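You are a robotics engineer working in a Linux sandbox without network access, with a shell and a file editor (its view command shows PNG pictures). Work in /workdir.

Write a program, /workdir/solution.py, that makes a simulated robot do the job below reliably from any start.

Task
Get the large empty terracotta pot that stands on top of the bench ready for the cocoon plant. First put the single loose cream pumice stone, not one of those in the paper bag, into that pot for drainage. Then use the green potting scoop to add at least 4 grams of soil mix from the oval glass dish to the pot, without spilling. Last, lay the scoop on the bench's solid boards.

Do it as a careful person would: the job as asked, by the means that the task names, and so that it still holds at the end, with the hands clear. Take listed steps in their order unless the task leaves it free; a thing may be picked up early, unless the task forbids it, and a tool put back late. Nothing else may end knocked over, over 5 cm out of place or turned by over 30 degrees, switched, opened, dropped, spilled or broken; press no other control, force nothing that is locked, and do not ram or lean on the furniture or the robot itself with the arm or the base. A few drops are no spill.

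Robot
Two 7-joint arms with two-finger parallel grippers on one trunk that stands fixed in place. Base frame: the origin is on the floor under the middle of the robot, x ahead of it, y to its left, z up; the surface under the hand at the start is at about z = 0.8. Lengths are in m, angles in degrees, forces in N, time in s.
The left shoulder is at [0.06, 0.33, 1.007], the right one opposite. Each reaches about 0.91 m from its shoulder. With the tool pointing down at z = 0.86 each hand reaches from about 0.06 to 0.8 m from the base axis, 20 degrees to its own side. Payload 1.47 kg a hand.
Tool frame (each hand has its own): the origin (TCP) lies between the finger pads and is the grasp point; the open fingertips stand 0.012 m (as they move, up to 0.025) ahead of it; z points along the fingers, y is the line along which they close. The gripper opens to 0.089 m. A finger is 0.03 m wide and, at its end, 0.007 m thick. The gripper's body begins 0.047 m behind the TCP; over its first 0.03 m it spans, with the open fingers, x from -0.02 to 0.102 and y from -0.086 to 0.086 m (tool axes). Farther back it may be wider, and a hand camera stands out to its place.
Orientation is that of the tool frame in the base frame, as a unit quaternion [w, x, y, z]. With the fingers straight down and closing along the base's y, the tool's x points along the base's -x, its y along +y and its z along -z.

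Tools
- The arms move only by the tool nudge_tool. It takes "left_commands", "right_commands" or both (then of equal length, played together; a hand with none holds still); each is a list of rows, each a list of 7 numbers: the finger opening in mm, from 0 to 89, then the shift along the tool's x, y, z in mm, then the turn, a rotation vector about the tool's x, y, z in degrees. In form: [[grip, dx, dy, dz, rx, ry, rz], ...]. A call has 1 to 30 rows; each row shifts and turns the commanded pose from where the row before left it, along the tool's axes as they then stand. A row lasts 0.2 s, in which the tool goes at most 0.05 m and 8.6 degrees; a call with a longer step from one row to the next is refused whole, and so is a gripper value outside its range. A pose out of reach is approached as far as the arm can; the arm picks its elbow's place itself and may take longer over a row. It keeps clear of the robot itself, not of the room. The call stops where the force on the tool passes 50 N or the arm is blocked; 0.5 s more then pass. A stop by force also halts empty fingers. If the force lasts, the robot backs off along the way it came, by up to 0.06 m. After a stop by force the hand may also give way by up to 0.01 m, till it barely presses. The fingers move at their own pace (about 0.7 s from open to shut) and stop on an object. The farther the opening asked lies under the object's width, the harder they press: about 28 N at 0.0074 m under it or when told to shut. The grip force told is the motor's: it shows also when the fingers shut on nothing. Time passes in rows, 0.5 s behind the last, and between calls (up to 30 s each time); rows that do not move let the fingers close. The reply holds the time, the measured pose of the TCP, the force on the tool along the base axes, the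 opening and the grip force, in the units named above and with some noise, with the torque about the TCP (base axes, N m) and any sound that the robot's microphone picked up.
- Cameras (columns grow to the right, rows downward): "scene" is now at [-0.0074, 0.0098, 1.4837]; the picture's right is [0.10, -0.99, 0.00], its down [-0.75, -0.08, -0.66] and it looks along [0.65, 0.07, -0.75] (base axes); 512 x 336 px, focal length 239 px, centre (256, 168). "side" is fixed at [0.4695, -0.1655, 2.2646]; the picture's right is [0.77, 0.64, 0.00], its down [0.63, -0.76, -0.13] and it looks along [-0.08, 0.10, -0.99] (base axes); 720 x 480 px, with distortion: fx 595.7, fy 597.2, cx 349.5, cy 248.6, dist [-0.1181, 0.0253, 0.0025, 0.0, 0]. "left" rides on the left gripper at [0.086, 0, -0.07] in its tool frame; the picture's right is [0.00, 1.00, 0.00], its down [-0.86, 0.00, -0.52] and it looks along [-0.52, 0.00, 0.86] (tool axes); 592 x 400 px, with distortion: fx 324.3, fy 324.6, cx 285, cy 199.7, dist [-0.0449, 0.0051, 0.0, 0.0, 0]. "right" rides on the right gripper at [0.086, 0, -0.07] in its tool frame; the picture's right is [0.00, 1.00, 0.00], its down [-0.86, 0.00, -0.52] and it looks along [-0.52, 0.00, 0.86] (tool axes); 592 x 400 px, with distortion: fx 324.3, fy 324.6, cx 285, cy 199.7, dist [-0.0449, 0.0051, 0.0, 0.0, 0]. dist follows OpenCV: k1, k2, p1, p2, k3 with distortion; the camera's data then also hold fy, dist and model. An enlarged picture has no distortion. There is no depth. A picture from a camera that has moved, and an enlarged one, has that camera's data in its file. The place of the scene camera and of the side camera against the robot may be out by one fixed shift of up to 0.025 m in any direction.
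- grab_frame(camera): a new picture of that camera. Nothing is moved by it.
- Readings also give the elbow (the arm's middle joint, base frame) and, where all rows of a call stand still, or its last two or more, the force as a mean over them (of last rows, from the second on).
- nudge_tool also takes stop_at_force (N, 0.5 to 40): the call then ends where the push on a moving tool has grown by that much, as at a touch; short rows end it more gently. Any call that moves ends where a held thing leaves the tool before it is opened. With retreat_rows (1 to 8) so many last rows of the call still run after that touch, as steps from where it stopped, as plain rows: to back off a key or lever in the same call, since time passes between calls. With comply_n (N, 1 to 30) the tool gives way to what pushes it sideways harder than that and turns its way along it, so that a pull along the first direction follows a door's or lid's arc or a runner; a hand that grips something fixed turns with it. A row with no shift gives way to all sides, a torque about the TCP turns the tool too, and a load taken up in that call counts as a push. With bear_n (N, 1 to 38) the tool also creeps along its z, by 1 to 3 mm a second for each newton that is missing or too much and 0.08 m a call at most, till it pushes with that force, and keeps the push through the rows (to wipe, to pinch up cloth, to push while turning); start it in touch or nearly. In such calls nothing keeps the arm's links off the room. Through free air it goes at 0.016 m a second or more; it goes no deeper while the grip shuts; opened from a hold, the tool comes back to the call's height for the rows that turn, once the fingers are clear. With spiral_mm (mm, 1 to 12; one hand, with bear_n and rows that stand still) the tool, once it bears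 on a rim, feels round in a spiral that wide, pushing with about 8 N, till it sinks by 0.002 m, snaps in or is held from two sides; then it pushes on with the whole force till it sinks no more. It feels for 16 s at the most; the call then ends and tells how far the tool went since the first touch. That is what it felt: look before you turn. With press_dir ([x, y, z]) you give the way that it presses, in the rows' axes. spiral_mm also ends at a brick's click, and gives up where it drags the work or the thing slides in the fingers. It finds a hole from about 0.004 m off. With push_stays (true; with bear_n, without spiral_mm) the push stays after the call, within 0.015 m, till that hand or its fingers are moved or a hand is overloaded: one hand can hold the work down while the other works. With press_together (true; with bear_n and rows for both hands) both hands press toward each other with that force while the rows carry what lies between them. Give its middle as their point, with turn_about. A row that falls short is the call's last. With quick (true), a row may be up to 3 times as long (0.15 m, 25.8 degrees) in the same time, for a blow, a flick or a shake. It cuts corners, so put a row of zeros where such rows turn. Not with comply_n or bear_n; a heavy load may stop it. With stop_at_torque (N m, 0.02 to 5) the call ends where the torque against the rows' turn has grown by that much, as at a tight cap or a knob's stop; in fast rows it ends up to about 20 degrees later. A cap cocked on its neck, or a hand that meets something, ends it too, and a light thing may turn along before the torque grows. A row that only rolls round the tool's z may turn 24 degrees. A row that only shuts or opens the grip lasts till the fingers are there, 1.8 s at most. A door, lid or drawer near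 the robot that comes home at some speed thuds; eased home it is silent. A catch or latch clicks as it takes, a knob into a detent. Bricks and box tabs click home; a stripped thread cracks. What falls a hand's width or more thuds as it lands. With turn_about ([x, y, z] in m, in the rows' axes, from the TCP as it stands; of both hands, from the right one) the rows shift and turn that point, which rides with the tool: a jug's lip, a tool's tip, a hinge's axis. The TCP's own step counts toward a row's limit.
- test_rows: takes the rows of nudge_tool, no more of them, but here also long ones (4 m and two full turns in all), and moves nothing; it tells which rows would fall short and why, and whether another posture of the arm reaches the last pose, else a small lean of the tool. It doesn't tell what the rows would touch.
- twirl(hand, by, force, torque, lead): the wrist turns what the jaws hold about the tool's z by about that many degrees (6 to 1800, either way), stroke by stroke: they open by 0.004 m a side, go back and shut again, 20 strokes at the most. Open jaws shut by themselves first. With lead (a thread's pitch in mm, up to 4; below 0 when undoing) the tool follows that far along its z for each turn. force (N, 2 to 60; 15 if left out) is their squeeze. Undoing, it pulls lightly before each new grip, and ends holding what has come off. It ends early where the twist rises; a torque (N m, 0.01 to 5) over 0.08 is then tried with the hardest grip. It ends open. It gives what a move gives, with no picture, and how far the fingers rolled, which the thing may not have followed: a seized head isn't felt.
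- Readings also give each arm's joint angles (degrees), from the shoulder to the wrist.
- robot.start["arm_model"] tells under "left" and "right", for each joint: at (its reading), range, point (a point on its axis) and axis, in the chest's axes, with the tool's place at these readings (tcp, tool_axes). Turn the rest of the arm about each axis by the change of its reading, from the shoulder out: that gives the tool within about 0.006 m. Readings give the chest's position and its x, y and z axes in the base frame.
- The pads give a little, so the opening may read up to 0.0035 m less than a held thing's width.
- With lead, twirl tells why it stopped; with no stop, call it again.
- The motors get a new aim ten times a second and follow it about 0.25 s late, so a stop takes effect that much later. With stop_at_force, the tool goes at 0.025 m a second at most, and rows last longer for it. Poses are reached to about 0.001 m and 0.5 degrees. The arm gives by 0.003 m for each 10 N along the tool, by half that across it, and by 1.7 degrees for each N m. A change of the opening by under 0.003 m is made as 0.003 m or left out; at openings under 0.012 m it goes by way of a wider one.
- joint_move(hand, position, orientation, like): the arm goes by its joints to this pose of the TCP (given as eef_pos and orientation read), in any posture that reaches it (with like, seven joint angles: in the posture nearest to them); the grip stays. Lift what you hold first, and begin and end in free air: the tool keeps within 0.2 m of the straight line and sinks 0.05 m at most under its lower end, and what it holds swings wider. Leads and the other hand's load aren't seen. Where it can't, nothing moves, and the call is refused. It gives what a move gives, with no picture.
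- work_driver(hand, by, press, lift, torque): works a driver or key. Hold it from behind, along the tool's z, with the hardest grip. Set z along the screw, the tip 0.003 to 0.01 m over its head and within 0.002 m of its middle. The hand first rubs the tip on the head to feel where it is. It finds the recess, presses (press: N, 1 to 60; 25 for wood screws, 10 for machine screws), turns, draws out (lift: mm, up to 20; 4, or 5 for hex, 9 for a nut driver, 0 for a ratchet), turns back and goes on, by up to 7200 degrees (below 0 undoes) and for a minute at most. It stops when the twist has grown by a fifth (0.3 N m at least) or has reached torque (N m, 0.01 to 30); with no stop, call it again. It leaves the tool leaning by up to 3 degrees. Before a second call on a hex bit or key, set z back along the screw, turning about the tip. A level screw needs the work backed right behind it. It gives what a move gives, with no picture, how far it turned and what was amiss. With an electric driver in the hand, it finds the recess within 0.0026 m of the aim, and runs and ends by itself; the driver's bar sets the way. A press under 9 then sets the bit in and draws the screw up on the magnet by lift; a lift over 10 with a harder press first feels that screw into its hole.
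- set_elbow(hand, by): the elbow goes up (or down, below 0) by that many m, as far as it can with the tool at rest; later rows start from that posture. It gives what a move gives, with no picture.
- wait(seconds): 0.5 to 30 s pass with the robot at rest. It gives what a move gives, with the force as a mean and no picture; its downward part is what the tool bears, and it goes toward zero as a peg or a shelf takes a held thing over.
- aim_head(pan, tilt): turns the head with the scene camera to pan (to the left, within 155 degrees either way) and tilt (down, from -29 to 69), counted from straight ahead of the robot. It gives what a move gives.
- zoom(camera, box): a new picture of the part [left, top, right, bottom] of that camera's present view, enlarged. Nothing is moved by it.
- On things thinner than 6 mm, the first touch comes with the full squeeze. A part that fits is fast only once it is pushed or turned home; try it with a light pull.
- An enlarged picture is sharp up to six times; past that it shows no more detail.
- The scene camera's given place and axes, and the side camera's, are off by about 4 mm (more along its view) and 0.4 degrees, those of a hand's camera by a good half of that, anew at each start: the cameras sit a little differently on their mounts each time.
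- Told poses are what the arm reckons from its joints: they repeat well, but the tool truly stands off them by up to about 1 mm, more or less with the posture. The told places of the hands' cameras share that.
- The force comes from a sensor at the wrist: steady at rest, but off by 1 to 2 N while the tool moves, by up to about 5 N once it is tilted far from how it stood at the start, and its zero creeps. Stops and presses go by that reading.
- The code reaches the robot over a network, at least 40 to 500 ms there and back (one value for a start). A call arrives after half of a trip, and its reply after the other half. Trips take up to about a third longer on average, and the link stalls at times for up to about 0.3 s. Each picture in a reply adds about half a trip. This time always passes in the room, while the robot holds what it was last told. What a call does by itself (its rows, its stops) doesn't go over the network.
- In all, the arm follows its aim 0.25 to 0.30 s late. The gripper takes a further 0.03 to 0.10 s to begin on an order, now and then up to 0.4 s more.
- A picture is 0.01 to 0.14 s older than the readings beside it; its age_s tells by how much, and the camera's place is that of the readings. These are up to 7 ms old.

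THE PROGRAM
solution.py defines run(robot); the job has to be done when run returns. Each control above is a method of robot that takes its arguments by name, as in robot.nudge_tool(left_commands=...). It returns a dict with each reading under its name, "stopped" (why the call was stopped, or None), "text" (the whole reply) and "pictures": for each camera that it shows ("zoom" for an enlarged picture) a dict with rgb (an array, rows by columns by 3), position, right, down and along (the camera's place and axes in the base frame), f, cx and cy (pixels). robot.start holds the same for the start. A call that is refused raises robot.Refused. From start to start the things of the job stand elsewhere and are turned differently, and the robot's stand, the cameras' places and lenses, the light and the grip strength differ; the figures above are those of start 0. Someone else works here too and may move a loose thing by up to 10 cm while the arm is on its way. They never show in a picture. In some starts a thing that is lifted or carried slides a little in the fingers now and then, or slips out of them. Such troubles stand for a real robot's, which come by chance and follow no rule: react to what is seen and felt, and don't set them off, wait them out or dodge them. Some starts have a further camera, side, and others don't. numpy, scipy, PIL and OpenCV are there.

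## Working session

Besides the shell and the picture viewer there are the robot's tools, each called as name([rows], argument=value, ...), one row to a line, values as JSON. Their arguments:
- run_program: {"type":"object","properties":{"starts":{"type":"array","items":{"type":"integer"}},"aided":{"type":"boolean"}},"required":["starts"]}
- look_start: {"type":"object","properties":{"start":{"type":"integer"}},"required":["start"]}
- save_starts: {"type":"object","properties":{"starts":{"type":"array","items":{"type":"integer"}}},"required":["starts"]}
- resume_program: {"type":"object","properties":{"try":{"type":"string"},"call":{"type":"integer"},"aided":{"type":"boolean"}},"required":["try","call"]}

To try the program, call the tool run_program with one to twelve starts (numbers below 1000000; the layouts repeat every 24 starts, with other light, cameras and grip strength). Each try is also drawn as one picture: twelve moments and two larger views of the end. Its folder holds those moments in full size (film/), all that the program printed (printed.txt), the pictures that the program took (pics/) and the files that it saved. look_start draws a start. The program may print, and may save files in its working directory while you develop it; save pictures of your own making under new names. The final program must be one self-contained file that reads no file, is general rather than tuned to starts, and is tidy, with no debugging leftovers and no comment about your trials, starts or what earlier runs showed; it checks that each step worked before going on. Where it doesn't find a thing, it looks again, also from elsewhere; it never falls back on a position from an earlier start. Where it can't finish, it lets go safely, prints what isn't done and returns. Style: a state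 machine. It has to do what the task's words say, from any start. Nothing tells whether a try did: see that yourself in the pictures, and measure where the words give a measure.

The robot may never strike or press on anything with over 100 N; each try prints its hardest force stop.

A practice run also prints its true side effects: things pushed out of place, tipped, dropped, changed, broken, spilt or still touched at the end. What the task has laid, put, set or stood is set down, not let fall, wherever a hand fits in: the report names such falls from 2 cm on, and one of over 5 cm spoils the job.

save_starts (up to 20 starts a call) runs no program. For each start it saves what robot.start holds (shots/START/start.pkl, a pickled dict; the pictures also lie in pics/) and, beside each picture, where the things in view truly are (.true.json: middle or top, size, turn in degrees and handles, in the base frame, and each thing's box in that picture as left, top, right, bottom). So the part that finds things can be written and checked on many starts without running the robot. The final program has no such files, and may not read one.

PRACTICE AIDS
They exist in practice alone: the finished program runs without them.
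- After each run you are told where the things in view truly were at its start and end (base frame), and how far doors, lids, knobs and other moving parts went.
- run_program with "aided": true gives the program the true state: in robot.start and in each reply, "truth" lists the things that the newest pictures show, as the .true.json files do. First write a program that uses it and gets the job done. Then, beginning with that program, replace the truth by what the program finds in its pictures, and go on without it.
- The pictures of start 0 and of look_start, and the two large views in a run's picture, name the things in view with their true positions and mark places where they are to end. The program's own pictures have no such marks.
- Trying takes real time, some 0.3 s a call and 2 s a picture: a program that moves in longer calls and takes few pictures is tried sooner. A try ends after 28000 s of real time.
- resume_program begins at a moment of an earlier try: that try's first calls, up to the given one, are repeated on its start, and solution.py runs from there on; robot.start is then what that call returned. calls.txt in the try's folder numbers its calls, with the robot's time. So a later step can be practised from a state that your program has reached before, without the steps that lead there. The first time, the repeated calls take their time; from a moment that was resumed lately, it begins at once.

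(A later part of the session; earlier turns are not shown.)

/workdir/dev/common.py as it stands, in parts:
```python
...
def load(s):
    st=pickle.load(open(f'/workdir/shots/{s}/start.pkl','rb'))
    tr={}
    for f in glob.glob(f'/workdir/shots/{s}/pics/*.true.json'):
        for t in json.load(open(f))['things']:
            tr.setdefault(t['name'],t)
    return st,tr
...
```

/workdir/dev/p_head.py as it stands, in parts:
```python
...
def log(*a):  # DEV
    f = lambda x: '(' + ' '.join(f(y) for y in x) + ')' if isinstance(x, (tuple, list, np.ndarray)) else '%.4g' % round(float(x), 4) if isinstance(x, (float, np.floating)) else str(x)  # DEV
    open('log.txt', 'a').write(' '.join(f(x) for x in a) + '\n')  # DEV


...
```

run_program(starts=[396,397,398,399,400,401,402,403,404,405,406,407])

```text
start 396: the program ran to its end; ended at 167 s after 95 calls; force stops 0; side effects: none; picture: runs/043_start396/film.png
truly, at the start (base frame, m): pumice stone middle [0.409, 0.459, 0.811], turned 68.0 degrees; large terracotta pot middle [0.4, -0.1, 0.849], turned -90.0 degrees; green potting scoop middle [0.454, -0.341, 0.804], turned 82.0 degrees; oval glass dish middle [0.39, 0.15, 0.826], turned -90.0 degrees; potting bench top [0.46, 0.1, 0.8], turned -90.0 degrees; cocoon plant leaf middle [0.528, 0.022, 0.805], turned 40.0 degrees; cocoon plant leaf middle [0.583, 0.091, 0.805], turned -70.0 degrees; shrivelled leaf middle [0.543, -0.132, 0.803], turned -55.0 degrees; cream glazed pot middle [0.575, -0.285, 0.858], turned -90.0 degrees; sprung prong of the tweezer spoon middle [0.565, 0.311, 0.805], turned to -0.0 degrees (shut 0.0, open 15.0); cocoon plant leaf middle [0.572, -0.053, 0.805], turned -140.0 degrees; tool drawer middle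 [0.416, 0.1, 0.705], slid to 0.0 (shut 0.0, open 0.32)
truly, at the end (base frame, m): pumice stone middle [0.372, -0.094, 0.818], turned 167.0 degrees; large terracotta pot middle [0.4, -0.1, 0.849], turned -90.0 degrees; green potting scoop middle [0.411, -0.385, 0.804], turned 60.0 degrees; oval glass dish middle [0.39, 0.15, 0.826], turned -90.0 degrees; potting bench top [0.46, 0.1, 0.8], turned -90.0 degrees; lid middle [0.6, 0.655, 0.894], turned -90.0 degrees; pebble cup middle [0.575, -0.445, 0.838], turned -90.0 degrees; fertiliser jar middle [0.6, 0.655, 0.849], turned -90.0 degrees; fertiliser saucer middle [0.625, 0.49, 0.809], turned -90.0 degrees; cream glazed pot middle [0.575, -0.285, 0.858], turned -90.0 degrees; tweezer spoon middle [0.581, 0.335, 0.805], turned 70.0 degrees; pot saucer middle [0.575, -0.66, 0.81], turned -90.0 degrees; sprung prong of the tweezer spoon middle [0.565, 0.311, 0.805], turned to -0.0 degrees (shut 0.0, open 15.0); moisture meter middle [0.675, -0.618, 0.813], turned -90.0 degrees
truly, parts that move: sprung prong of the tweezer spoon turns from 0 (shut) to 15 (open) degrees: -0 at the start, -0 to -0 on the way, -0 at the end; tool drawer slides from 0 (shut) to 320 (open) mm: 0 at the start, 0 to 0 on the way, 0 at the end; label drawer slides from 0 (shut) to 320 (open) mm: 0 at the start, 0 to 0 on the way, 0 at the end; kitchen scale tare button slides from 0 (shut) to 2 (open) mm: -0 at the start, -0 to -0 on the way, -0 at the end; cloth drawer slides from 0 (shut) to 320 (open) mm: 0 at the start, 0 to 0 on the way, 0 at the end
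Done: the stone and the soil mix are in the pot, and the scoop lies on the bench.

start 397: the program ran to its end; ended at 135 s after 85 calls; force stops 0; side effects: none; picture: runs/043_start397/film.png
truly, at the start (base frame, m): pumice stone middle [0.453, 0.336, 0.811], turned 171.0 degrees; large terracotta pot middle [0.339, -0.154, 0.849], turned -16.0 degrees; green potting scoop middle [0.353, -0.384, 0.804], turned 108.0 degrees; oval glass dish middle [0.39, 0.1, 0.826], turned -90.0 degrees; potting bench top [0.46, 0.05, 0.8], turned -90.0 degrees; cocoon plant leaf middle [0.528, -0.028, 0.805], turned 40.0 degrees; cocoon plant leaf middle [0.583, 0.041, 0.805], turned -70.0 degrees; sprung prong of the tweezer spoon middle [0.565, 0.261, 0.805], turned to -0.0 degrees (shut 0.0, open 15.0); cocoon plant leaf middle [0.572, -0.103, 0.805], turned -140.0 degrees; cream glazed pot middle [0.575, -0.335, 0.858], turned -90.0 degrees; shrivelled leaf middle [0.543, -0.182, 0.803], turned -55.0 degrees
truly, at the end (base frame, m): pumice stone middle [0.366, -0.152, 0.815], turned 72.0 degrees; large terracotta pot middle [0.339, -0.154, 0.849], turned -16.0 degrees; green potting scoop middle [0.357, -0.384, 0.804], turned 60.0 degrees; oval glass dish middle [0.39, 0.1, 0.826], turned -90.0 degrees; potting bench top [0.46, 0.05, 0.8], turned -90.0 degrees; lid middle [0.6, 0.605, 0.894], turned -90.0 degrees; pebble cup middle [0.575, -0.495, 0.838], turned -90.0 degrees; fertiliser jar middle [0.6, 0.605, 0.849], turned -90.0 degrees; cream glazed pot middle [0.575, -0.335, 0.858], turned -90.0 degrees; fertiliser saucer middle [0.625, 0.44, 0.809], turned -90.0 degrees; kitchen scale tare button middle [0.509, 0.74, 0.819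], slid to -0.0 (shut 0.0, open 0.002); moisture meter middle [0.675, -0.668, 0.813], turned -90.0 degrees; tweezer spoon middle [0.581, 0.285, 0.805], turned 70.0 degrees; pot saucer middle [0.575, -0.71, 0.81], turned -90.0 degrees; sprung prong of the tweezer spoon middle [0.565, 0.261, 0.805], turned to -0.0 degrees (shut 0.0, open 15.0)
truly, parts that move: sprung prong of the tweezer spoon turns from 0 (shut) to 15 (open) degrees: -0 at the start, -0 to -0 on the way, -0 at the end; kitchen scale tare button slides from 0 (shut) to 2 (open) mm: -0 at the start, -0 to -0 on the way, -0 at the end; label drawer slides from 0 (shut) to 320 (open) mm: 0 at the start, 0 to 0 on the way, 0 at the end; tool drawer slides from 0 (shut) to 320 (open) mm: 0 at the start, 0 to 0 on the way, 0 at the end; cloth drawer slides from 0 (shut) to 320 (open) mm: 0 at the start, 0 to 0 on the way, 0 at the end
Done: the stone and the soil mix are in the pot, and the scoop lies on the bench.

start 398: the program ran to its end; ended at 204 s after 122 calls; force stops 0; side effects: big spoon was dropped, not set down; green potting scoop was let fall 13 cm into its place; picture: runs/043_start398/film.png
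truly, at the start (base frame, m): pumice stone middle [0.295, 0.269, 0.811], turned -150.0 degrees; large terracotta pot middle [0.467, -0.144, 0.849], turned -172.0 degrees; green potting scoop middle [0.333, -0.36, 0.804], turned 126.0 degrees; oval glass dish middle [0.44, 0.1, 0.826], turned -90.0 degrees; potting bench top [0.51, 0.05, 0.8], turned -90.0 degrees; cocoon plant leaf middle [0.578, -0.027, 0.805], turned 40.0 degrees; cocoon plant leaf middle [0.633, 0.041, 0.805], turned -70.0 degrees; cocoon plant leaf middle [0.622, -0.103, 0.805], turned -140.0 degrees; sprung prong of the tweezer spoon middle [0.615, 0.261, 0.805], turned to -0.0 degrees (shut 0.0, open 15.0); tool drawer middle [0.466, 0.05, 0.705], slid to 0.0 (shut 0.0, open 0.32)
truly, at the end (base frame, m): pumice stone middle [0.466, -0.116, 0.815], turned -144.0 degrees; large terracotta pot middle [0.467, -0.144, 0.849], turned -172.0 degrees; green potting scoop middle [0.38, -0.363, 0.808], turned 60.0 degrees; oval glass dish middle [0.44, 0.1, 0.826], turned -90.0 degrees; potting bench top [0.51, 0.05, 0.8], turned -90.0 degrees; lid middle [0.65, 0.605, 0.894], turned -90.0 degrees; pebble cup middle [0.625, -0.495, 0.838], turned -90.0 degrees; fertiliser jar middle [0.65, 0.605, 0.849], turned -90.0 degrees; cream glazed pot middle [0.625, -0.335, 0.858], turned -90.0 degrees; fertiliser saucer middle [0.675, 0.44, 0.809], turned -90.0 degrees; kitchen scale tare button middle [0.559, 0.74, 0.819], slid to -0.0 (shut 0.0, open 0.002)
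truly, parts that move: sprung prong of the tweezer spoon turns from 0 (shut) to 15 (open) degrees: -0 at the start, -0 to -0 on the way, -0 at the end; tool drawer slides from 0 (shut) to 320 (open) mm: 0 at the start, 0 to 0 on the way, 0 at the end; kitchen scale tare button slides from 0 (shut) to 2 (open) mm: -0 at the start, -0 to -0 on the way, -0 at the end; label drawer slides from 0 (shut) to 320 (open) mm: 0 at the start, 0 to 0 on the way, 0 at the end; cloth drawer slides from 0 (shut) to 320 (open) mm: 0 at the start, 0 to 0 on the way, 0 at the end
lay_scoop: the right hand lost what it held
lay_scoop: the right hand lost what it held
Done: the stone and the soil mix are in the pot, and the scoop lies on the bench.

start 399: the program ran to its end; ended at 136 s after 85 calls; force stops 0; side effects: none; picture: runs/043_start399/film.png
truly, at the start (base frame, m): pumice stone middle [0.344, 0.489, 0.811], turned 114.0 degrees; large terracotta pot middle [0.367, -0.191, 0.849], turned -164.0 degrees; green potting scoop middle [0.377, -0.441, 0.804], turned 141.0 degrees; oval glass dish middle [0.39, 0.1, 0.826], turned -90.0 degrees; potting bench top [0.46, 0.05, 0.8], turned -90.0 degrees; cocoon plant leaf middle [0.528, -0.028, 0.805], turned 40.0 degrees; cocoon plant leaf middle [0.583, 0.041, 0.805], turned -70.0 degrees; cocoon plant leaf middle [0.572, -0.103, 0.805], turned -140.0 degrees; tool drawer middle [0.416, 0.05, 0.705], slid to 0.0 (shut 0.0, open 0.32); cream glazed pot middle [0.575, -0.335, 0.858], turned -90.0 degrees; shrivelled leaf middle [0.543, -0.182, 0.803], turned -55.0 degrees
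truly, at the end (base frame, m): pumice stone middle [0.361, -0.194, 0.818], turned -50.0 degrees; large terracotta pot middle [0.367, -0.191, 0.849], turned -164.0 degrees; green potting scoop middle [0.382, -0.439, 0.804], turned 60.0 degrees; oval glass dish middle [0.39, 0.1, 0.826], turned -90.0 degrees; potting bench top [0.46, 0.05, 0.8], turned -90.0 degrees; lid middle [0.6, 0.605, 0.894], turned -90.0 degrees; pebble cup middle [0.575, -0.495, 0.838], turned -90.0 degrees; fertiliser jar middle [0.6, 0.605, 0.849], turned -90.0 degrees; cream glazed pot middle [0.575, -0.335, 0.858], turned -90.0 degrees; fertiliser saucer middle [0.625, 0.44, 0.809], turned -90.0 degrees; kitchen scale tare button middle [0.509, 0.74, 0.819], slid to -0.0 (shut 0.0, open 0.002); moisture meter middle [0.675, -0.668, 0.813], turned -90.0 degrees; tweezer spoon middle [0.581, 0.285, 0.805], turned 70.0 degrees; pot saucer middle [0.575, -0.71, 0.81], turned -90.0 degrees; sprung prong of the tweezer spoon middle [0.565, 0.261, 0.805], turned to -0.0 degrees (shut 0.0, open 15.0)
truly, parts that move: tool drawer slides from 0 (shut) to 320 (open) mm: 0 at the start, 0 to 0 on the way, 0 at the end; sprung prong of the tweezer spoon turns from 0 (shut) to 15 (open) degrees: -0 at the start, -0 to -0 on the way, -0 at the end; kitchen scale tare button slides from 0 (shut) to 2 (open) mm: -0 at the start, -0 to -0 on the way, -0 at the end; label drawer slides from 0 (shut) to 320 (open) mm: 0 at the start, 0 to 0 on the way, 0 at the end; cloth drawer slides from 0 (shut) to 320 (open) mm: 0 at the start, 0 to 0 on the way, 0 at the end
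Done: the stone and the soil mix are in the pot, and the scoop lies on the bench.

start 400: the program ran to its end; ended at 159 s after 95 calls; force stops 0; side effects: none; picture: runs/043_start400/film.png
truly, at the start (base frame, m): pumice stone middle [0.569, 0.399, 0.811], turned -92.0 degrees; large terracotta pot middle [0.375, -0.146, 0.849], turned 30.0 degrees; green potting scoop middle [0.396, -0.35, 0.804], turned 40.0 degrees; oval glass dish middle [0.44, 0.15, 0.826], turned -90.0 degrees; potting bench top [0.51, 0.1, 0.8], turned -90.0 degrees; cocoon plant leaf middle [0.578, 0.022, 0.805], turned 40.0 degrees; cocoon plant leaf middle [0.633, 0.091, 0.805], turned -70.0 degrees
truly, at the end (base frame, m): pumice stone middle [0.377, -0.133, 0.818], turned -158.0 degrees; large terracotta pot middle [0.375, -0.146, 0.849], turned 30.0 degrees; green potting scoop middle [0.442, -0.364, 0.804], turned 60.0 degrees; oval glass dish middle [0.44, 0.15, 0.826], turned -90.0 degrees; potting bench top [0.51, 0.1, 0.8], turned -90.0 degrees; lid middle [0.65, 0.655, 0.894], turned -90.0 degrees; pebble cup middle [0.625, -0.445, 0.838], turned -90.0 degrees; fertiliser jar middle [0.65, 0.655, 0.849], turned -90.0 degrees; cream glazed pot middle [0.625, -0.285, 0.858], turned -90.0 degrees; fertiliser saucer middle [0.675, 0.49, 0.809], turned -90.0 degrees; pot saucer middle [0.625, -0.66, 0.81], turned -90.0 degrees; tweezer spoon middle [0.631, 0.335, 0.805], turned 70.0 degrees; sprung prong of the tweezer spoon middle [0.615, 0.311, 0.805], turned to -0.0 degrees (shut 0.0, open 15.0)
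truly, parts that move: sprung prong of the tweezer spoon turns from 0 (shut) to 15 (open) degrees: -0 at the start, -0 to -0 on the way, -0 at the end; label drawer slides from 0 (shut) to 320 (open) mm: 0 at the start, 0 to 0 on the way, 0 at the end; kitchen scale tare button slides from 0 (shut) to 2 (open) mm: -0 at the start, -0 to -0 on the way, -0 at the end; tool drawer slides from 0 (shut) to 320 (open) mm: 0 at the start, 0 to 0 on the way, 0 at the end; cloth drawer slides from 0 (shut) to 320 (open) mm: 0 at the start, 0 to 0 on the way, 0 at the end
Done: the stone and the soil mix are in the pot, and the scoop lies on the bench.

start 401: the program ran to its end; ended at 163 s after 85 calls; force stops 0; side effects: none; picture: runs/043_start401/film.png
truly, at the start (base frame, m): pumice stone middle [0.237, 0.481, 0.811], turned 87.0 degrees; large terracotta pot middle [0.34, -0.113, 0.849], turned 61.0 degrees; green potting scoop middle [0.456, -0.363, 0.804], turned -78.0 degrees; oval glass dish middle [0.39, 0.15, 0.826], turned -90.0 degrees; potting bench top [0.46, 0.1, 0.8], turned -90.0 degrees; cocoon plant leaf middle [0.528, 0.022, 0.805], turned 40.0 degrees; cocoon plant leaf middle [0.583, 0.091, 0.805], turned -70.0 degrees; shrivelled leaf middle [0.543, -0.132, 0.803], turned -55.0 degrees; cream glazed pot middle [0.575, -0.285, 0.858], turned -90.0 degrees; sprung prong of the tweezer spoon middle [0.565, 0.311, 0.805], turned to -0.0 degrees (shut 0.0, open 15.0); tool drawer middle [0.416, 0.1, 0.705], slid to 0.0 (shut 0.0, open 0.32); cocoon plant leaf middle [0.572, -0.053, 0.805], turned -140.0 degrees; tweezer spoon middle [0.581, 0.335, 0.805], turned 70.0 degrees
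truly, at the end (base frame, m): pumice stone middle [0.315, -0.124, 0.819], turned -98.0 degrees; large terracotta pot middle [0.34, -0.113, 0.849], turned 61.0 degrees; green potting scoop middle [0.417, -0.36, 0.804], turned 60.0 degrees; oval glass dish middle [0.39, 0.15, 0.826], turned -90.0 degrees; potting bench top [0.46, 0.1, 0.8], turned -90.0 degrees; lid middle [0.6, 0.655, 0.894], turned -90.0 degrees; pebble cup middle [0.575, -0.445, 0.838], turned -90.0 degrees; fertiliser jar middle [0.6, 0.655, 0.849], turned -90.0 degrees; fertiliser saucer middle [0.625, 0.49, 0.809], turned -90.0 degrees; cream glazed pot middle [0.575, -0.285, 0.858], turned -90.0 degrees; tweezer spoon middle [0.581, 0.335, 0.805], turned 70.0 degrees; pot saucer middle [0.575, -0.66, 0.81], turned -90.0 degrees; sprung prong of the tweezer spoon middle [0.565, 0.311, 0.805], turned to -0.0 degrees (shut 0.0, open 15.0); moisture meter middle [0.675, -0.618, 0.813], turned -90.0 degrees
truly, parts that move: sprung prong of the tweezer spoon turns from 0 (shut) to 15 (open) degrees: -0 at the start, -0 to -0 on the way, -0 at the end; tool drawer slides from 0 (shut) to 320 (open) mm: 0 at the start, 0 to 0 on the way, 0 at the end; label drawer slides from 0 (shut) to 320 (open) mm: 0 at the start, 0 to 0 on the way, 0 at the end; kitchen scale tare button slides from 0 (shut) to 2 (open) mm: -0 at the start, -0 to -0 on the way, -0 at the end; cloth drawer slides from 0 (shut) to 320 (open) mm: 0 at the start, 0 to 0 on the way, 0 at the end
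Done: the stone and the soil mix are in the pot, and the scoop lies on the bench.

start 402: the program ran to its end; ended at 140 s after 85 calls; force stops 0; side effects: none; picture: runs/043_start402/film.png
truly, at the start (base frame, m): pumice stone middle [0.512, 0.345, 0.811], turned 18.0 degrees; large terracotta pot middle [0.312, -0.162, 0.849], turned 148.0 degrees; green potting scoop middle [0.421, -0.35, 0.804], turned -53.0 degrees; oval glass dish middle [0.39, 0.1, 0.826], turned -90.0 degrees; potting bench top [0.46, 0.05, 0.8], turned -90.0 degrees; cream glazed pot middle [0.575, -0.335, 0.858], turned -90.0 degrees; shrivelled leaf middle [0.543, -0.182, 0.803], turned -55.0 degrees; cocoon plant leaf middle [0.528, -0.028, 0.805], turned 40.0 degrees; cocoon plant leaf middle [0.583, 0.041, 0.805], turned -70.0 degrees; sprung prong of the tweezer spoon middle [0.565, 0.261, 0.805], turned to -0.0 degrees (shut 0.0, open 15.0); pebble cup middle [0.575, -0.495, 0.838], turned -90.0 degrees; cocoon plant leaf middle [0.572, -0.103, 0.805], turned -140.0 degrees; tweezer spoon middle [0.581, 0.285, 0.805], turned 70.0 degrees; tool drawer middle [0.416, 0.05, 0.705], slid to 0.0 (shut 0.0, open 0.32)
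truly, at the end (base frame, m): pumice stone middle [0.304, -0.153, 0.819], turned -143.0 degrees; large terracotta pot middle [0.312, -0.162, 0.849], turned 148.0 degrees; green potting scoop middle [0.406, -0.332, 0.804], turned 60.0 degrees; oval glass dish middle [0.39, 0.1, 0.826], turned -90.0 degrees; potting bench top [0.46, 0.05, 0.8], turned -90.0 degrees; lid middle [0.6, 0.605, 0.894], turned -90.0 degrees; pebble cup middle [0.575, -0.495, 0.838], turned -90.0 degrees; fertiliser jar middle [0.6, 0.605, 0.849], turned -90.0 degrees; cream glazed pot middle [0.575, -0.335, 0.858], turned -90.0 degrees; fertiliser saucer middle [0.625, 0.44, 0.809], turned -90.0 degrees; kitchen scale tare button middle [0.509, 0.74, 0.819], slid to -0.0 (shut 0.0, open 0.002); moisture meter middle [0.675, -0.668, 0.813], turned -90.0 degrees; tweezer spoon middle [0.581, 0.285, 0.805], turned 70.0 degrees; pot saucer middle [0.575, -0.71, 0.81], turned -90.0 degrees; sprung prong of the tweezer spoon middle [0.565, 0.261, 0.805], turned to -0.0 degrees (shut 0.0, open 15.0)
truly, parts that move: sprung prong of the tweezer spoon turns from 0 (shut) to 15 (open) degrees: -0 at the start, -0 to -0 on the way, -0 at the end; tool drawer slides from 0 (shut) to 320 (open) mm: 0 at the start, 0 to 0 on the way, 0 at the end; kitchen scale tare button slides from 0 (shut) to 2 (open) mm: -0 at the start, -0 to -0 on the way, -0 at the end; label drawer slides from 0 (shut) to 320 (open) mm: 0 at the start, 0 to 0 on the way, 0 at the end; cloth drawer slides from 0 (shut) to 320 (open) mm: 0 at the start, 0 to 0 on the way, 0 at the end
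Done: the stone and the soil mix are in the pot, and the scoop lies on the bench.

start 403: the program ran to its end; ended at 138 s after 85 calls; force stops 0; side effects: none; picture: runs/043_start403/film.png
truly, at the start (base frame, m): pumice stone middle [0.259, 0.318, 0.811], turned 108.0 degrees; large terracotta pot middle [0.431, -0.169, 0.849], turned -178.0 degrees; green potting scoop middle [0.414, -0.433, 0.804], turned 106.0 degrees; oval glass dish middle [0.346, 0.112, 0.826], turned 101.0 degrees; potting bench top [0.46, 0.05, 0.8], turned -90.0 degrees; shrivelled leaf middle [0.543, -0.182, 0.803], turned -55.0 degrees; cream glazed pot middle [0.575, -0.335, 0.858], turned -90.0 degrees; cocoon plant leaf middle [0.528, -0.028, 0.805], turned 40.0 degrees; cocoon plant leaf middle [0.572, -0.103, 0.805], turned -140.0 degrees; cocoon plant leaf middle [0.583, 0.041, 0.805], turned -70.0 degrees; sprung prong of the tweezer spoon middle [0.565, 0.261, 0.805], turned to -0.0 degrees (shut 0.0, open 15.0)
truly, at the end (base frame, m): pumice stone middle [0.436, -0.201, 0.82], turned -21.0 degrees; large terracotta pot middle [0.431, -0.169, 0.849], turned -178.0 degrees; green potting scoop middle [0.415, -0.432, 0.804], turned 60.0 degrees; oval glass dish middle [0.346, 0.112, 0.826], turned 101.0 degrees; potting bench top [0.46, 0.05, 0.8], turned -90.0 degrees; lid middle [0.6, 0.605, 0.894], turned -90.0 degrees; pebble cup middle [0.575, -0.495, 0.838], turned -90.0 degrees; fertiliser jar middle [0.6, 0.605, 0.849], turned -90.0 degrees; cream glazed pot middle [0.575, -0.335, 0.858], turned -90.0 degrees; fertiliser saucer middle [0.625, 0.44, 0.809], turned -90.0 degrees; kitchen scale tare button middle [0.509, 0.74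, 0.819], slid to -0.0 (shut 0.0, open 0.002); moisture meter middle [0.675, -0.668, 0.813], turned -90.0 degrees; tweezer spoon middle [0.581, 0.285, 0.805], turned 70.0 degrees; pot saucer middle [0.575, -0.71, 0.81], turned -90.0 degrees; sprung prong of the tweezer spoon middle [0.565, 0.261, 0.805], turned to -0.0 degrees (shut 0.0, open 15.0)
truly, parts that move: sprung prong of the tweezer spoon turns from 0 (shut) to 15 (open) degrees: -0 at the start, -0 to -0 on the way, -0 at the end; tool drawer slides from 0 (shut) to 320 (open) mm: 0 at the start, 0 to 0 on the way, 0 at the end; kitchen scale tare button slides from 0 (shut) to 2 (open) mm: -0 at the start, -0 to -0 on the way, -0 at the end; label drawer slides from 0 (shut) to 320 (open) mm: 0 at the start, 0 to 0 on the way, 0 at the end; cloth drawer slides from 0 (shut) to 320 (open) mm: 0 at the start, 0 to 0 on the way, 0 at the end
Done: the stone and the soil mix are in the pot, and the scoop lies on the bench.

start 404: the program ran to its end; ended at 138 s after 85 calls; force stops 0; side effects: none; picture: runs/043_start404/film.png
truly, at the start (base frame, m): pumice stone middle [0.292, 0.507, 0.811], turned 119.0 degrees; large terracotta pot middle [0.295, -0.152, 0.849], turned 178.0 degrees; green potting scoop middle [0.344, -0.291, 0.804], turned -12.0 degrees; oval glass dish middle [0.39, 0.1, 0.826], turned -90.0 degrees; potting bench top [0.46, 0.05, 0.8], turned -90.0 degrees; shrivelled leaf middle [0.543, -0.182, 0.803], turned -55.0 degrees; cocoon plant leaf middle [0.528, -0.028, 0.805], turned 40.0 degrees; cocoon plant leaf middle [0.572, -0.103, 0.805], turned -140.0 degrees; cream glazed pot middle [0.575, -0.335, 0.858], turned -90.0 degrees; sprung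 prong of the tweezer spoon middle [0.565, 0.261, 0.805], turned to -0.0 degrees (shut 0.0, open 15.0)
truly, at the end (base frame, m): pumice stone middle [0.261, -0.156, 0.817], turned 135.0 degrees; large terracotta pot middle [0.295, -0.152, 0.849], turned 178.0 degrees; green potting scoop middle [0.344, -0.319, 0.804], turned 60.0 degrees; oval glass dish middle [0.39, 0.1, 0.826], turned -90.0 degrees; potting bench top [0.46, 0.05, 0.8], turned -90.0 degrees; lid middle [0.6, 0.605, 0.894], turned -90.0 degrees; pebble cup middle [0.575, -0.495, 0.838], turned -90.0 degrees; fertiliser jar middle [0.6, 0.605, 0.849], turned -90.0 degrees; cream glazed pot middle [0.575, -0.335, 0.858], turned -90.0 degrees; fertiliser saucer middle [0.625, 0.44, 0.809], turned -90.0 degrees; kitchen scale tare button middle [0.509, 0.74, 0.819], slid to -0.0 (shut 0.0, open 0.002); moisture meter middle [0.675, -0.668, 0.813], turned -90.0 degrees; tweezer spoon middle [0.581, 0.285, 0.805], turned 70.0 degrees; pot saucer middle [0.575, -0.71, 0.81], turned -90.0 degrees; sprung prong of the tweezer spoon middle [0.565, 0.261, 0.805], turned to -0.0 degrees (shut 0.0, open 15.0)
truly, parts that move: sprung prong of the tweezer spoon turns from 0 (shut) to 15 (open) degrees: -0 at the start, -0 to -0 on the way, -0 at the end; kitchen scale tare button slides from 0 (shut) to 2 (open) mm: -0 at the start, -0 to -0 on the way, -0 at the end; label drawer slides from 0 (shut) to 320 (open) mm: 0 at the start, 0 to 0 on the way, 0 at the end; tool drawer slides from 0 (shut) to 320 (open) mm: 0 at the start, 0 to 0 on the way, 0 at the end; cloth drawer slides from 0 (shut) to 320 (open) mm: 0 at the start, 0 to 0 on the way, 0 at the end
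Done: the stone and the soil mix are in the pot, and the scoop lies on the bench.

start 405: the program ran to its end; ended at 262 s after 153 calls; force stops 0; side effects: pumice stone on the floor; picture: runs/043_start405/film.png
truly, at the start (base frame, m): pumice stone middle [0.301, 0.503, 0.811], turned 88.0 degrees; large terracotta pot middle [0.409, -0.197, 0.849], turned 39.0 degrees; green potting scoop middle [0.286, -0.396, 0.804], turned 57.0 degrees; oval glass dish middle [0.353, 0.151, 0.826], turned -93.0 degrees; potting bench top [0.46, 0.05, 0.8], turned -90.0 degrees; cocoon plant leaf middle [0.528, -0.027, 0.805], turned 40.0 degrees; cocoon plant leaf middle [0.583, 0.041, 0.805], turned -70.0 degrees; cream glazed pot middle [0.575, -0.335, 0.858], turned -90.0 degrees; shrivelled leaf middle [0.543, -0.182, 0.803], turned -55.0 degrees; sprung prong of the tweezer spoon middle [0.565, 0.261, 0.805], turned to -0.0 degrees (shut 0.0, open 15.0)
truly, at the end (base frame, m): pumice stone middle [-0.359, -0.101, 0.012], turned 95.0 degrees; large terracotta pot middle [0.409, -0.197, 0.849], turned 39.0 degrees; green potting scoop middle [0.286, -0.396, 0.804], turned 57.0 degrees; oval glass dish middle [0.353, 0.151, 0.826], turned -93.0 degrees; potting bench top [0.46, 0.05, 0.8], turned -90.0 degrees; lid middle [0.6, 0.605, 0.894], turned -90.0 degrees; pebble cup middle [0.575, -0.495, 0.838], turned -90.0 degrees; fertiliser jar middle [0.6, 0.605, 0.849], turned -90.0 degrees; cream glazed pot middle [0.575, -0.335, 0.858], turned -90.0 degrees; fertiliser saucer middle [0.625, 0.44, 0.809], turned -90.0 degrees; kitchen scale tare button middle [0.509, 0.74, 0.819], slid to -0.0 (shut 0.0, open 0.002); moisture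 meter middle [0.675, -0.668, 0.813], turned -90.0 degrees; tweezer spoon middle [0.581, 0.285, 0.805], turned 70.0 degrees; pot saucer middle [0.575, -0.71, 0.81], turned -90.0 degrees; sprung prong of the tweezer spoon middle [0.565, 0.261, 0.805], turned to -0.0 degrees (shut 0.0, open 15.0)
truly, parts that move: sprung prong of the tweezer spoon turns from 0 (shut) to 15 (open) degrees: -0 at the start, -0 to -0 on the way, -0 at the end; kitchen scale tare button slides from 0 (shut) to 2 (open) mm: -0 at the start, -0 to -0 on the way, -0 at the end; label drawer slides from 0 (shut) to 320 (open) mm: 0 at the start, 0 to 0 on the way, 0 at the end; tool drawer slides from 0 (shut) to 320 (open) mm: 0 at the start, 0 to 0 on the way, 0 at the end
pick_stone: the left hand lost what it held
pick_stone: the stone is not where it seemed to be
pick_stone: the stone is not where it seemed to be
pick_stone: the stone is not where it seemed to be
pick_stone: the fingers met something on their way down
pick_stone: the stone is not where it seemed to be
pick_stone: the stone is not where it seemed to be
pick_stone: the stone is not where it seemed to be
Not done: the stone is not in the pot; the pot is not seen to hold 4 g of soil mix; the scoop has not been laid on the boards.

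start 406: the program ran to its end; ended at 191 s after 104 calls; force stops 0; side effects: none; picture: runs/043_start406/film.png
truly, at the start (base frame, m): pumice stone middle [0.521, 0.513, 0.811], turned 36.0 degrees; large terracotta pot middle [0.4, -0.15, 0.849], turned -90.0 degrees; green potting scoop middle [0.321, -0.328, 0.804], turned -20.0 degrees; oval glass dish middle [0.39, 0.1, 0.826], turned -90.0 degrees; potting bench top [0.46, 0.05, 0.8], turned -90.0 degrees; shrivelled leaf middle [0.543, -0.182, 0.803], turned -55.0 degrees; cocoon plant leaf middle [0.528, -0.028, 0.805], turned 40.0 degrees; cocoon plant leaf middle [0.572, -0.103, 0.805], turned -140.0 degrees; cream glazed pot middle [0.575, -0.335, 0.858], turned -90.0 degrees
truly, at the end (base frame, m): pumice stone middle [0.409, -0.152, 0.818], turned -98.0 degrees; large terracotta pot middle [0.4, -0.15, 0.849], turned -90.0 degrees; green potting scoop middle [0.321, -0.372, 0.804], turned 60.0 degrees; oval glass dish middle [0.39, 0.1, 0.826], turned -90.0 degrees; potting bench top [0.46, 0.05, 0.8], turned -90.0 degrees; lid middle [0.6, 0.605, 0.894], turned -90.0 degrees; pebble cup middle [0.575, -0.495, 0.838], turned -90.0 degrees; fertiliser jar middle [0.6, 0.605, 0.849], turned -90.0 degrees; cream glazed pot middle [0.575, -0.335, 0.858], turned -90.0 degrees; fertiliser saucer middle [0.625, 0.44, 0.809], turned -90.0 degrees; kitchen scale tare button middle [0.509, 0.74, 0.819], slid to -0.0 (shut 0.0, open 0.002); moisture meter middle [0.675, -0.668, 0.813], turned -90.0 degrees; tweezer spoon middle [0.581, 0.285, 0.805], turned 70.0 degrees; pot saucer middle [0.575, -0.71, 0.81], turned -90.0 degrees; sprung prong of the tweezer spoon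 middle [0.565, 0.261, 0.805], turned to -0.0 degrees (shut 0.0, open 15.0)
truly, parts that move: kitchen scale tare button slides from 0 (shut) to 2 (open) mm: -0 at the start, -0 to -0 on the way, -0 at the end; sprung prong of the tweezer spoon turns from 0 (shut) to 15 (open) degrees: -0 at the start, -0 to -0 on the way, -0 at the end; tool drawer slides from 0 (shut) to 320 (open) mm: 0 at the start, 0 to 0 on the way, 0 at the end; label drawer slides from 0 (shut) to 320 (open) mm: 0 at the start, 0 to 0 on the way, 0 at the end; cloth drawer slides from 0 (shut) to 320 (open) mm: 0 at the start, 0 to 0 on the way, 0 at the end
pick_stone: the stone is not where it seemed to be
Done: the stone and the soil mix are in the pot, and the scoop lies on the bench.

start 407: the program ran to its end; ended at 157 s after 85 calls; force stops 0; side effects: none; picture: runs/043_start407/film.png
truly, at the start (base frame, m): pumice stone middle [0.463, 0.384, 0.811], turned 78.0 degrees; large terracotta pot middle [0.361, -0.157, 0.849], turned 166.0 degrees; green potting scoop middle [0.346, -0.367, 0.804], turned 33.0 degrees; oval glass dish middle [0.44, 0.1, 0.826], turned -90.0 degrees; potting bench top [0.51, 0.05, 0.8], turned -90.0 degrees; cocoon plant leaf middle [0.578, -0.027, 0.805], turned 40.0 degrees
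truly, at the end (base frame, m): pumice stone middle [0.364, -0.137, 0.815], turned -89.0 degrees; large terracotta pot middle [0.361, -0.157, 0.849], turned 166.0 degrees; green potting scoop middle [0.407, -0.411, 0.804], turned 60.0 degrees; oval glass dish middle [0.44, 0.1, 0.826], turned -90.0 degrees; potting bench top [0.51, 0.05, 0.8], turned -90.0 degrees; lid middle [0.65, 0.605, 0.894], turned -90.0 degrees; pebble cup middle [0.625, -0.495, 0.838], turned -90.0 degrees; fertiliser jar middle [0.65, 0.605, 0.849], turned -90.0 degrees; cream glazed pot middle [0.625, -0.335, 0.858], turned -90.0 degrees; fertiliser saucer middle [0.675, 0.44, 0.809], turned -90.0 degrees; kitchen scale tare button middle [0.559, 0.74, 0.819], slid to -0.0 (shut 0.0, open 0.002); tweezer spoon middle [0.631, 0.285, 0.805], turned 70.0 degrees
truly, parts that move: kitchen scale tare button slides from 0 (shut) to 2 (open) mm: -0 at the start, -0 to -0 on the way, -0 at the end; sprung prong of the tweezer spoon turns from 0 (shut) to 15 (open) degrees: -0 at the start, -0 to -0 on the way, -0 at the end; label drawer slides from 0 (shut) to 320 (open) mm: 0 at the start, 0 to 0 on the way, 0 at the end; tool drawer slides from 0 (shut) to 320 (open) mm: 0 at the start, 0 to 0 on the way, 0 at the end; cloth drawer slides from 0 (shut) to 320 (open) mm: 0 at the start, 0 to 0 on the way, 0 at the end
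Done: the stone and the soil mix are in the pot, and the scoop lies on the bench.
```

```bash
cd /workdir; grep -nE "DEV|log\(|open\(|imwrite" solution.py; ls runs/043_start398/pics | grep png | tr '\n' ' '; echo; sed -n '60,112p' runs/043_start398/calls.txt | awk '{printf "%s:%s:%s ",$1,$2,substr($4,1,5)}'; echo; ls runs/043_start405/pics | grep png | head -24 | tr '\n' ' '; echo; sed -n '8,32p' runs/043_start405/calls.txt | awk '{printf "%s:%s:%s ",$1,$2,substr($4,1,5)}'
cat > dev/sheet.py <<'E'
import sys
from PIL import Image, ImageDraw
out,cols=sys.argv[1],int(sys.argv[2]); files=sys.argv[3:]
W,H=444,300
S=Image.new('RGB',(W*cols,H*((len(files)+cols-1)//cols)))
for i,f in enumerate(files):
    im=Image.open(f).convert('RGB').resize((W,H)); ImageDraw.Draw(im).text((5,5),f.split('runs/')[-1],fill=(255,0,255)); S.paste(im,(W*(i%cols),H*(i//cols)))
S.save(out)
E
python dev/sheet.py dev/s398.png 4 $(ls runs/043_start398/pics/*_right.png | tail -n +5 | head -16)
```

```text
168:        r, g, b = np.log(cv2.GaussianBlur(rgb, (0, 0), blur) + 5.0).transpose(2, 0, 1)
000_left.png 000_right.png 000_scene.png 000_side.png 005_scene.png 007_right.png 009_scene.png 010_zoom.png 015_left.png 017_left.png 027_left.png 039_left.png 041_left.png 044_scene.png 049_right.png 051_right.png 062_right.png 064_scene.png 069_right.png 073_right.png 077_right.png 078_right.png 082_right.png 092_scene.png 096_right.png 099_right.png 113_scene.png 117_right.png 119_right.png 130_right.png 137_right.png 143_left.png 144_left.png 
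60:104.2:nudge 61:108.2:nudge 62:108.5:grab_ 63:108.9:grab_ 64:115.4:nudge 65:119.6:nudge 66:119.9:grab_ 67:123.9:nudge 68:126.9:nudge 69:128.0:nudge 70:129.0:nudge 71:130.6:nudge 72:132.0:nudge 73:134.2:joint 74:134.5:grab_ 75:136.9:nudge 76:138.6:joint 77:139.6:nudge 78:139.8:grab_ 79:142.1:nudge 80:142.4:grab_ 81:144.0:nudge 82:146.9:nudge 83:148.0:nudge 84:149.4:nudge 85:150.8:nudge 86:152.8:nudge 87:154.7:nudge 88:155.6:nudge 89:157.2:nudge 90:158.9:nudge 91:160.8:joint 92:161.0:grab_ 93:163.5:nudge 94:165.1:joint 95:166.1:nudge 96:166.3:grab_ 97:168.6:nudge 98:168.8:grab_ 99:170.5:nudge 100:173.3:nudge 101:174.3:nudge 102:175.8:nudge 103:177.2:nudge 104:179.2:nudge 105:181.2:nudge 106:182.8:nudge 107:183.1:grab_ 108:184.3:nudge 109:187.3:nudge 110:188.8:nudge 111:190.2:nudge 112:192.2:nudge 
000_left.png 000_right.png 000_scene.png 000_side.png 005_scene.png 007_right.png 010_scene.png 011_zoom.png 016_left.png 018_left.png 031_scene.png 036_left.png 037_left.png 041_scene.png 042_zoom.png 047_left.png 052_scene.png 053_zoom.png 054_zoom.png 060_left.png 065_scene.png 066_zoom.png 067_zoom.png 068_zoom.png 
8:15.9:grab_ 9:17.7:zoom 10:20.0:nudge 11:22.4:joint 12:24.0:nudge 13:24.5:grab_ 14:26.4:nudge 15:26.9:grab_ 16:28.7:nudge 17:31.7:nudge 18:33.5:nudge 19:35.1:nudge 20:37.0:nudge 21:38.2:nudge 22:40.1:nudge 23:41.7:nudge 24:44.1:joint 25:44.7:grab_ 26:47.5:nudge 27:49.9:joint 28:51.0:nudge 29:51.6:grab_ 30:52.4:grab_ 31:53.8:nudge 32:56.9:joint 
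```

View /workdir/dev/s398.png

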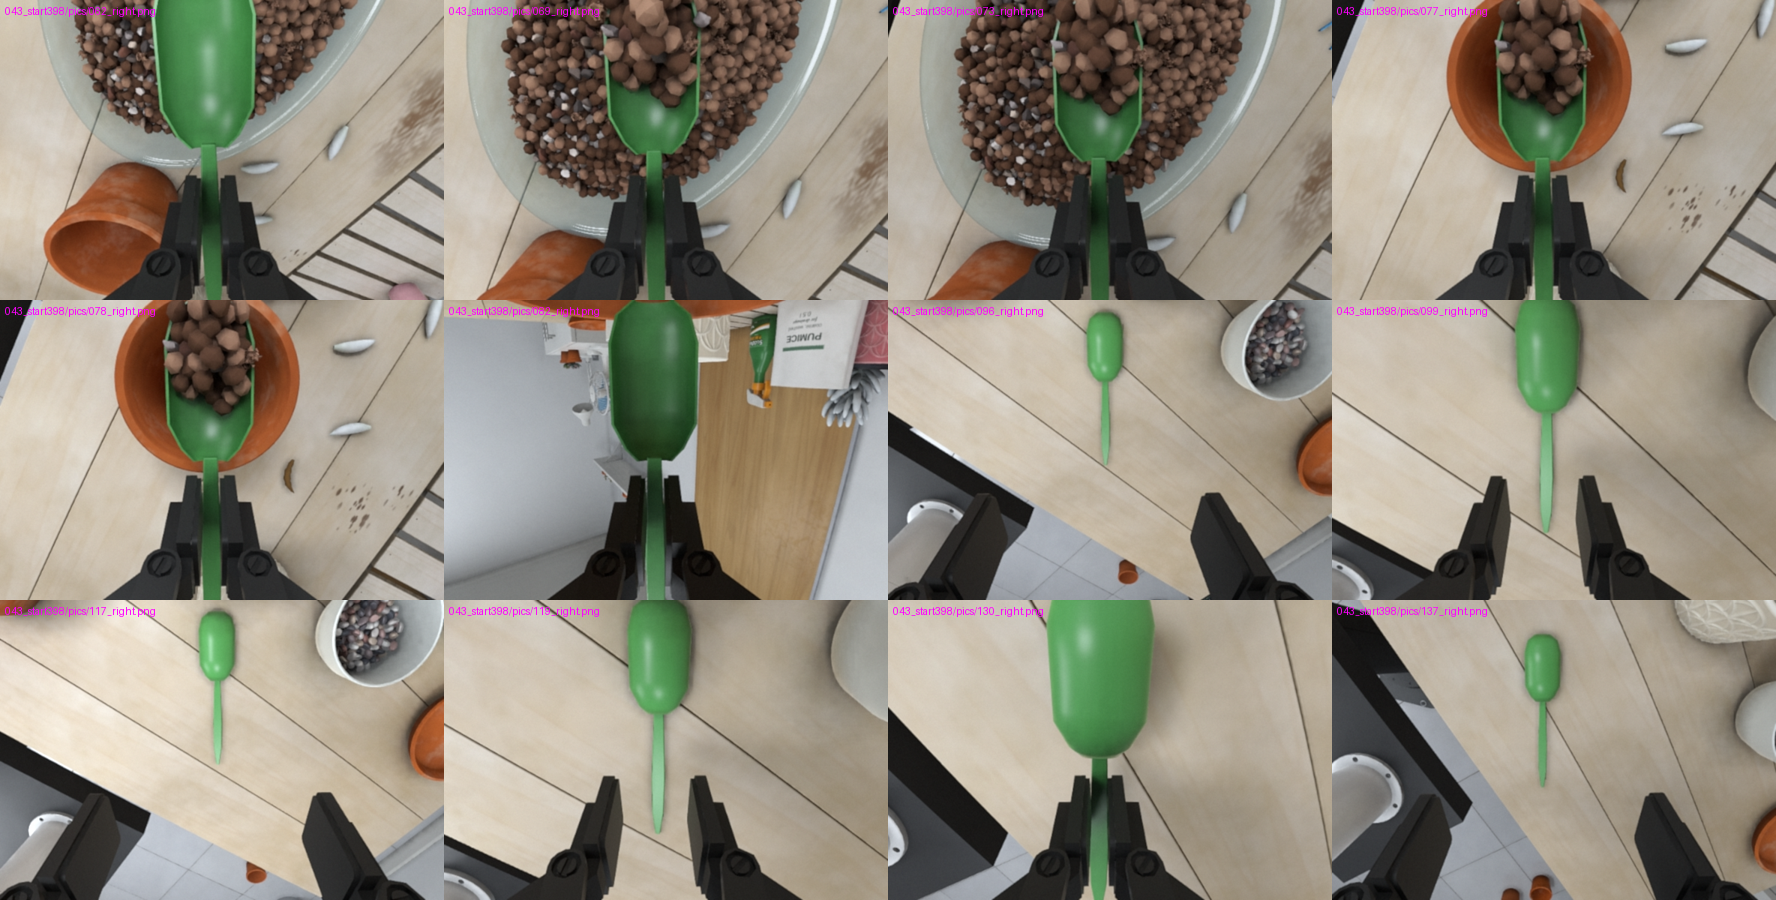

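```bash
cd /workdir; python dev/sheet.py dev/s405.png 4 runs/043_start405/pics/{016_left,018_left,031_scene,036_left}.png runs/043_start405/film/0[1-4]*.png; for d in runs/0[0-4]*_start*; do if grep -q "left hand.*lost\|left hand's move" $d/printed.txt 2>/dev/null; then echo "$d: $(grep -h 'left hand' $d/printed.txt | cut -c1-40 | tr '\n' ';') $(tail -1 $d/printed.txt | cut -c1-8)"; fi; done
```

```text
runs/016_start98: pick_stone: the left hand lost what it h; Done: th
runs/017_start122: pick_stone: the left hand lost what it h; Not done
runs/017_start129: pick_stone: the left hand lost what it h; Done: th
runs/020_start163: place_stone: the left hand lost what it ;pick_stone: the place is out of the left; pick_sto
runs/020_start164: place_stone: the left hand lost what it ; Not done
runs/020_start165: place_stone: the left hand lost what it ; Not done
runs/021_start164: place_stone: the left hand lost what it ; pick_sto
runs/021_start165: place_stone: the left hand lost what it ; place_st
runs/034_start352: place_stone: the left hand lost what it ; Done: th
runs/043_start405: pick_stone: the left hand lost what it h; Not done
```

View /workdir/dev/s405.png

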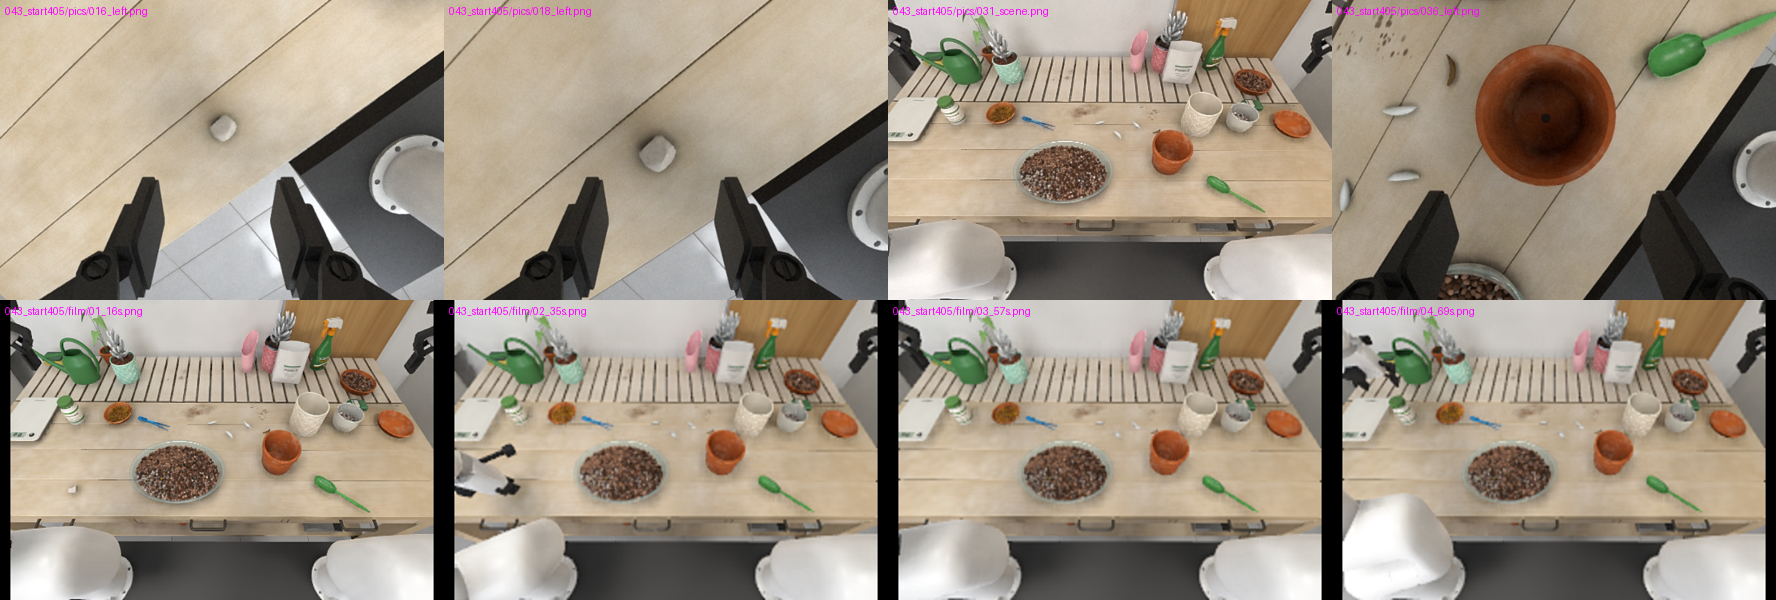

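```bash
cd /workdir/dev; sed -n '/^def find_stones(/,/^def find_stones_on_soil/p' p_vis.py; python - <<'E'
import glob,json,numpy as np,re,os
Y={}
for d in glob.glob('/workdir/shots/*'):
    for f in glob.glob(d+'/pics/*.true.json'):
        t=json.load(open(f)); t=t['things'] if isinstance(t,dict) else t
        for x in t:
            if x['name']=='pumice stone': Y[int(os.path.basename(d))%24]=(x['yaw'],x['centre']); sz=x
print({k:v for k,v in sz.items() if k!='box'},len(Y))
rows=[]
for d in sorted(glob.glob('/workdir/runs/0[1-4]*_start*')):
    n=int(d.split('start')[1])
    if not os.path.exists(d+'/log.txt') or n%24 not in Y or '/020_' in d or '/021_' in d: continue
    L=open(d+'/log.txt').read()
    if '== pick_stone' not in L or '== place_stone' not in L and 'left hand lost' not in L: continue
    seg=L.split('== pick_stone')[1]
    if 'not where' in seg.split('==')[0]: continue
    ws=[float(w) for w in re.findall(r'nudge t \S+ left \([^)]*\) w (\S+)',seg.split('== check_stone')[0].split('== recover')[0]) if float(w)<0.04]
    fs=sorted(glob.glob(d+'/pics/*_left.json'))[1:]
    for f in fs:
        j=json.load(open(f)); p=np.array(j['position'])
        if p[2]<1.0 and np.hypot(*(p[:2]-Y[n%24][1][:2]))<0.13: break
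    else: continue
    if not ws: continue
    r=j['right']; rel=(np.degrees(np.arctan2(r[1],r[0]))-Y[n%24][0])%180
    rows.append((rel,ws[0],min(ws[:5]),'left hand lost' in L,d[14:]))
rows.sort()
for lo in range(0,180,15):
    a=[r for r in rows if lo<=r[0]<lo+15]
    if a: print(lo,len(a),'width',sorted({round(1e3*r[1]) for r in a}),'lost',[r[4] for r in a if r[3]])
j=json.load(open('/workdir/runs/043_start405/pics/018_left.json')); r=j['right']; print('405',(np.degrees(np.arctan2(r[1],r[0]))-88)%180)
E
```

```text
def find_stones(view, middle, half, least):
    """Places on the bench that may be the stone, which is greyer than the wood; the likeliest first."""
    plan = Plan(view, at_height(middle, BENCH_Z + STONE_MIDDLE), half, 0.001)
    tones, yellow = Tones(plan.rgb, 1.0), Tones(plan.rgb, 4.0).yellow
    around = [np.roll(yellow, tuple((25 * toward(a)[:2]).astype(int)), (0, 1)) for a in range(0, 360, 30)]
    greyer = np.partition(around, 3, axis=0)[3] - yellow
    peaks = (greyer == ndimage.maximum_filter(greyer, 21)) & (greyer > 0.02) & plan.seen
    rated = [stone_likeness(tones, cell, inner) for cell, inner in product(np.argwhere(peaks), (3, 7))]
    rated.sort(key=lambda rating: -rating[0])
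    log('stones', *[(l, plan.place(c)[:2]) for l, c in rated[:3]])  # DEV
    return [plan.place(cell) for likeness, cell in rated if likeness >= least]


def find_stones_on_soil(view, dish):
{'name': 'pumice stone', 'centre': [0.52, 0.449, 0.811], 'size': [0.026, 0.027, 0.023], 'yaw': -158.0, 'tilt': 27, 'foot_top_z': [0.792, 0.829]} 24
0 14 width [25, 26, 27, 28] lost ['034_start352']
15 20 width [27, 28, 29, 30] lost []
30 7 width [29, 30] lost []
45 5 width [30] lost []
60 12 width [28, 29] lost []
75 17 width [23] lost []
90 9 width [23, 24] lost []
105 1 width [23] lost []
120 12 width [23, 26, 28] lost ['016_start98', '017_start122']
135 3 width [2, 29] lost ['017_start129']
150 3 width [29, 30] lost []
165 13 width [26, 27, 28, 29] lost []
405 143.41893771137092
```

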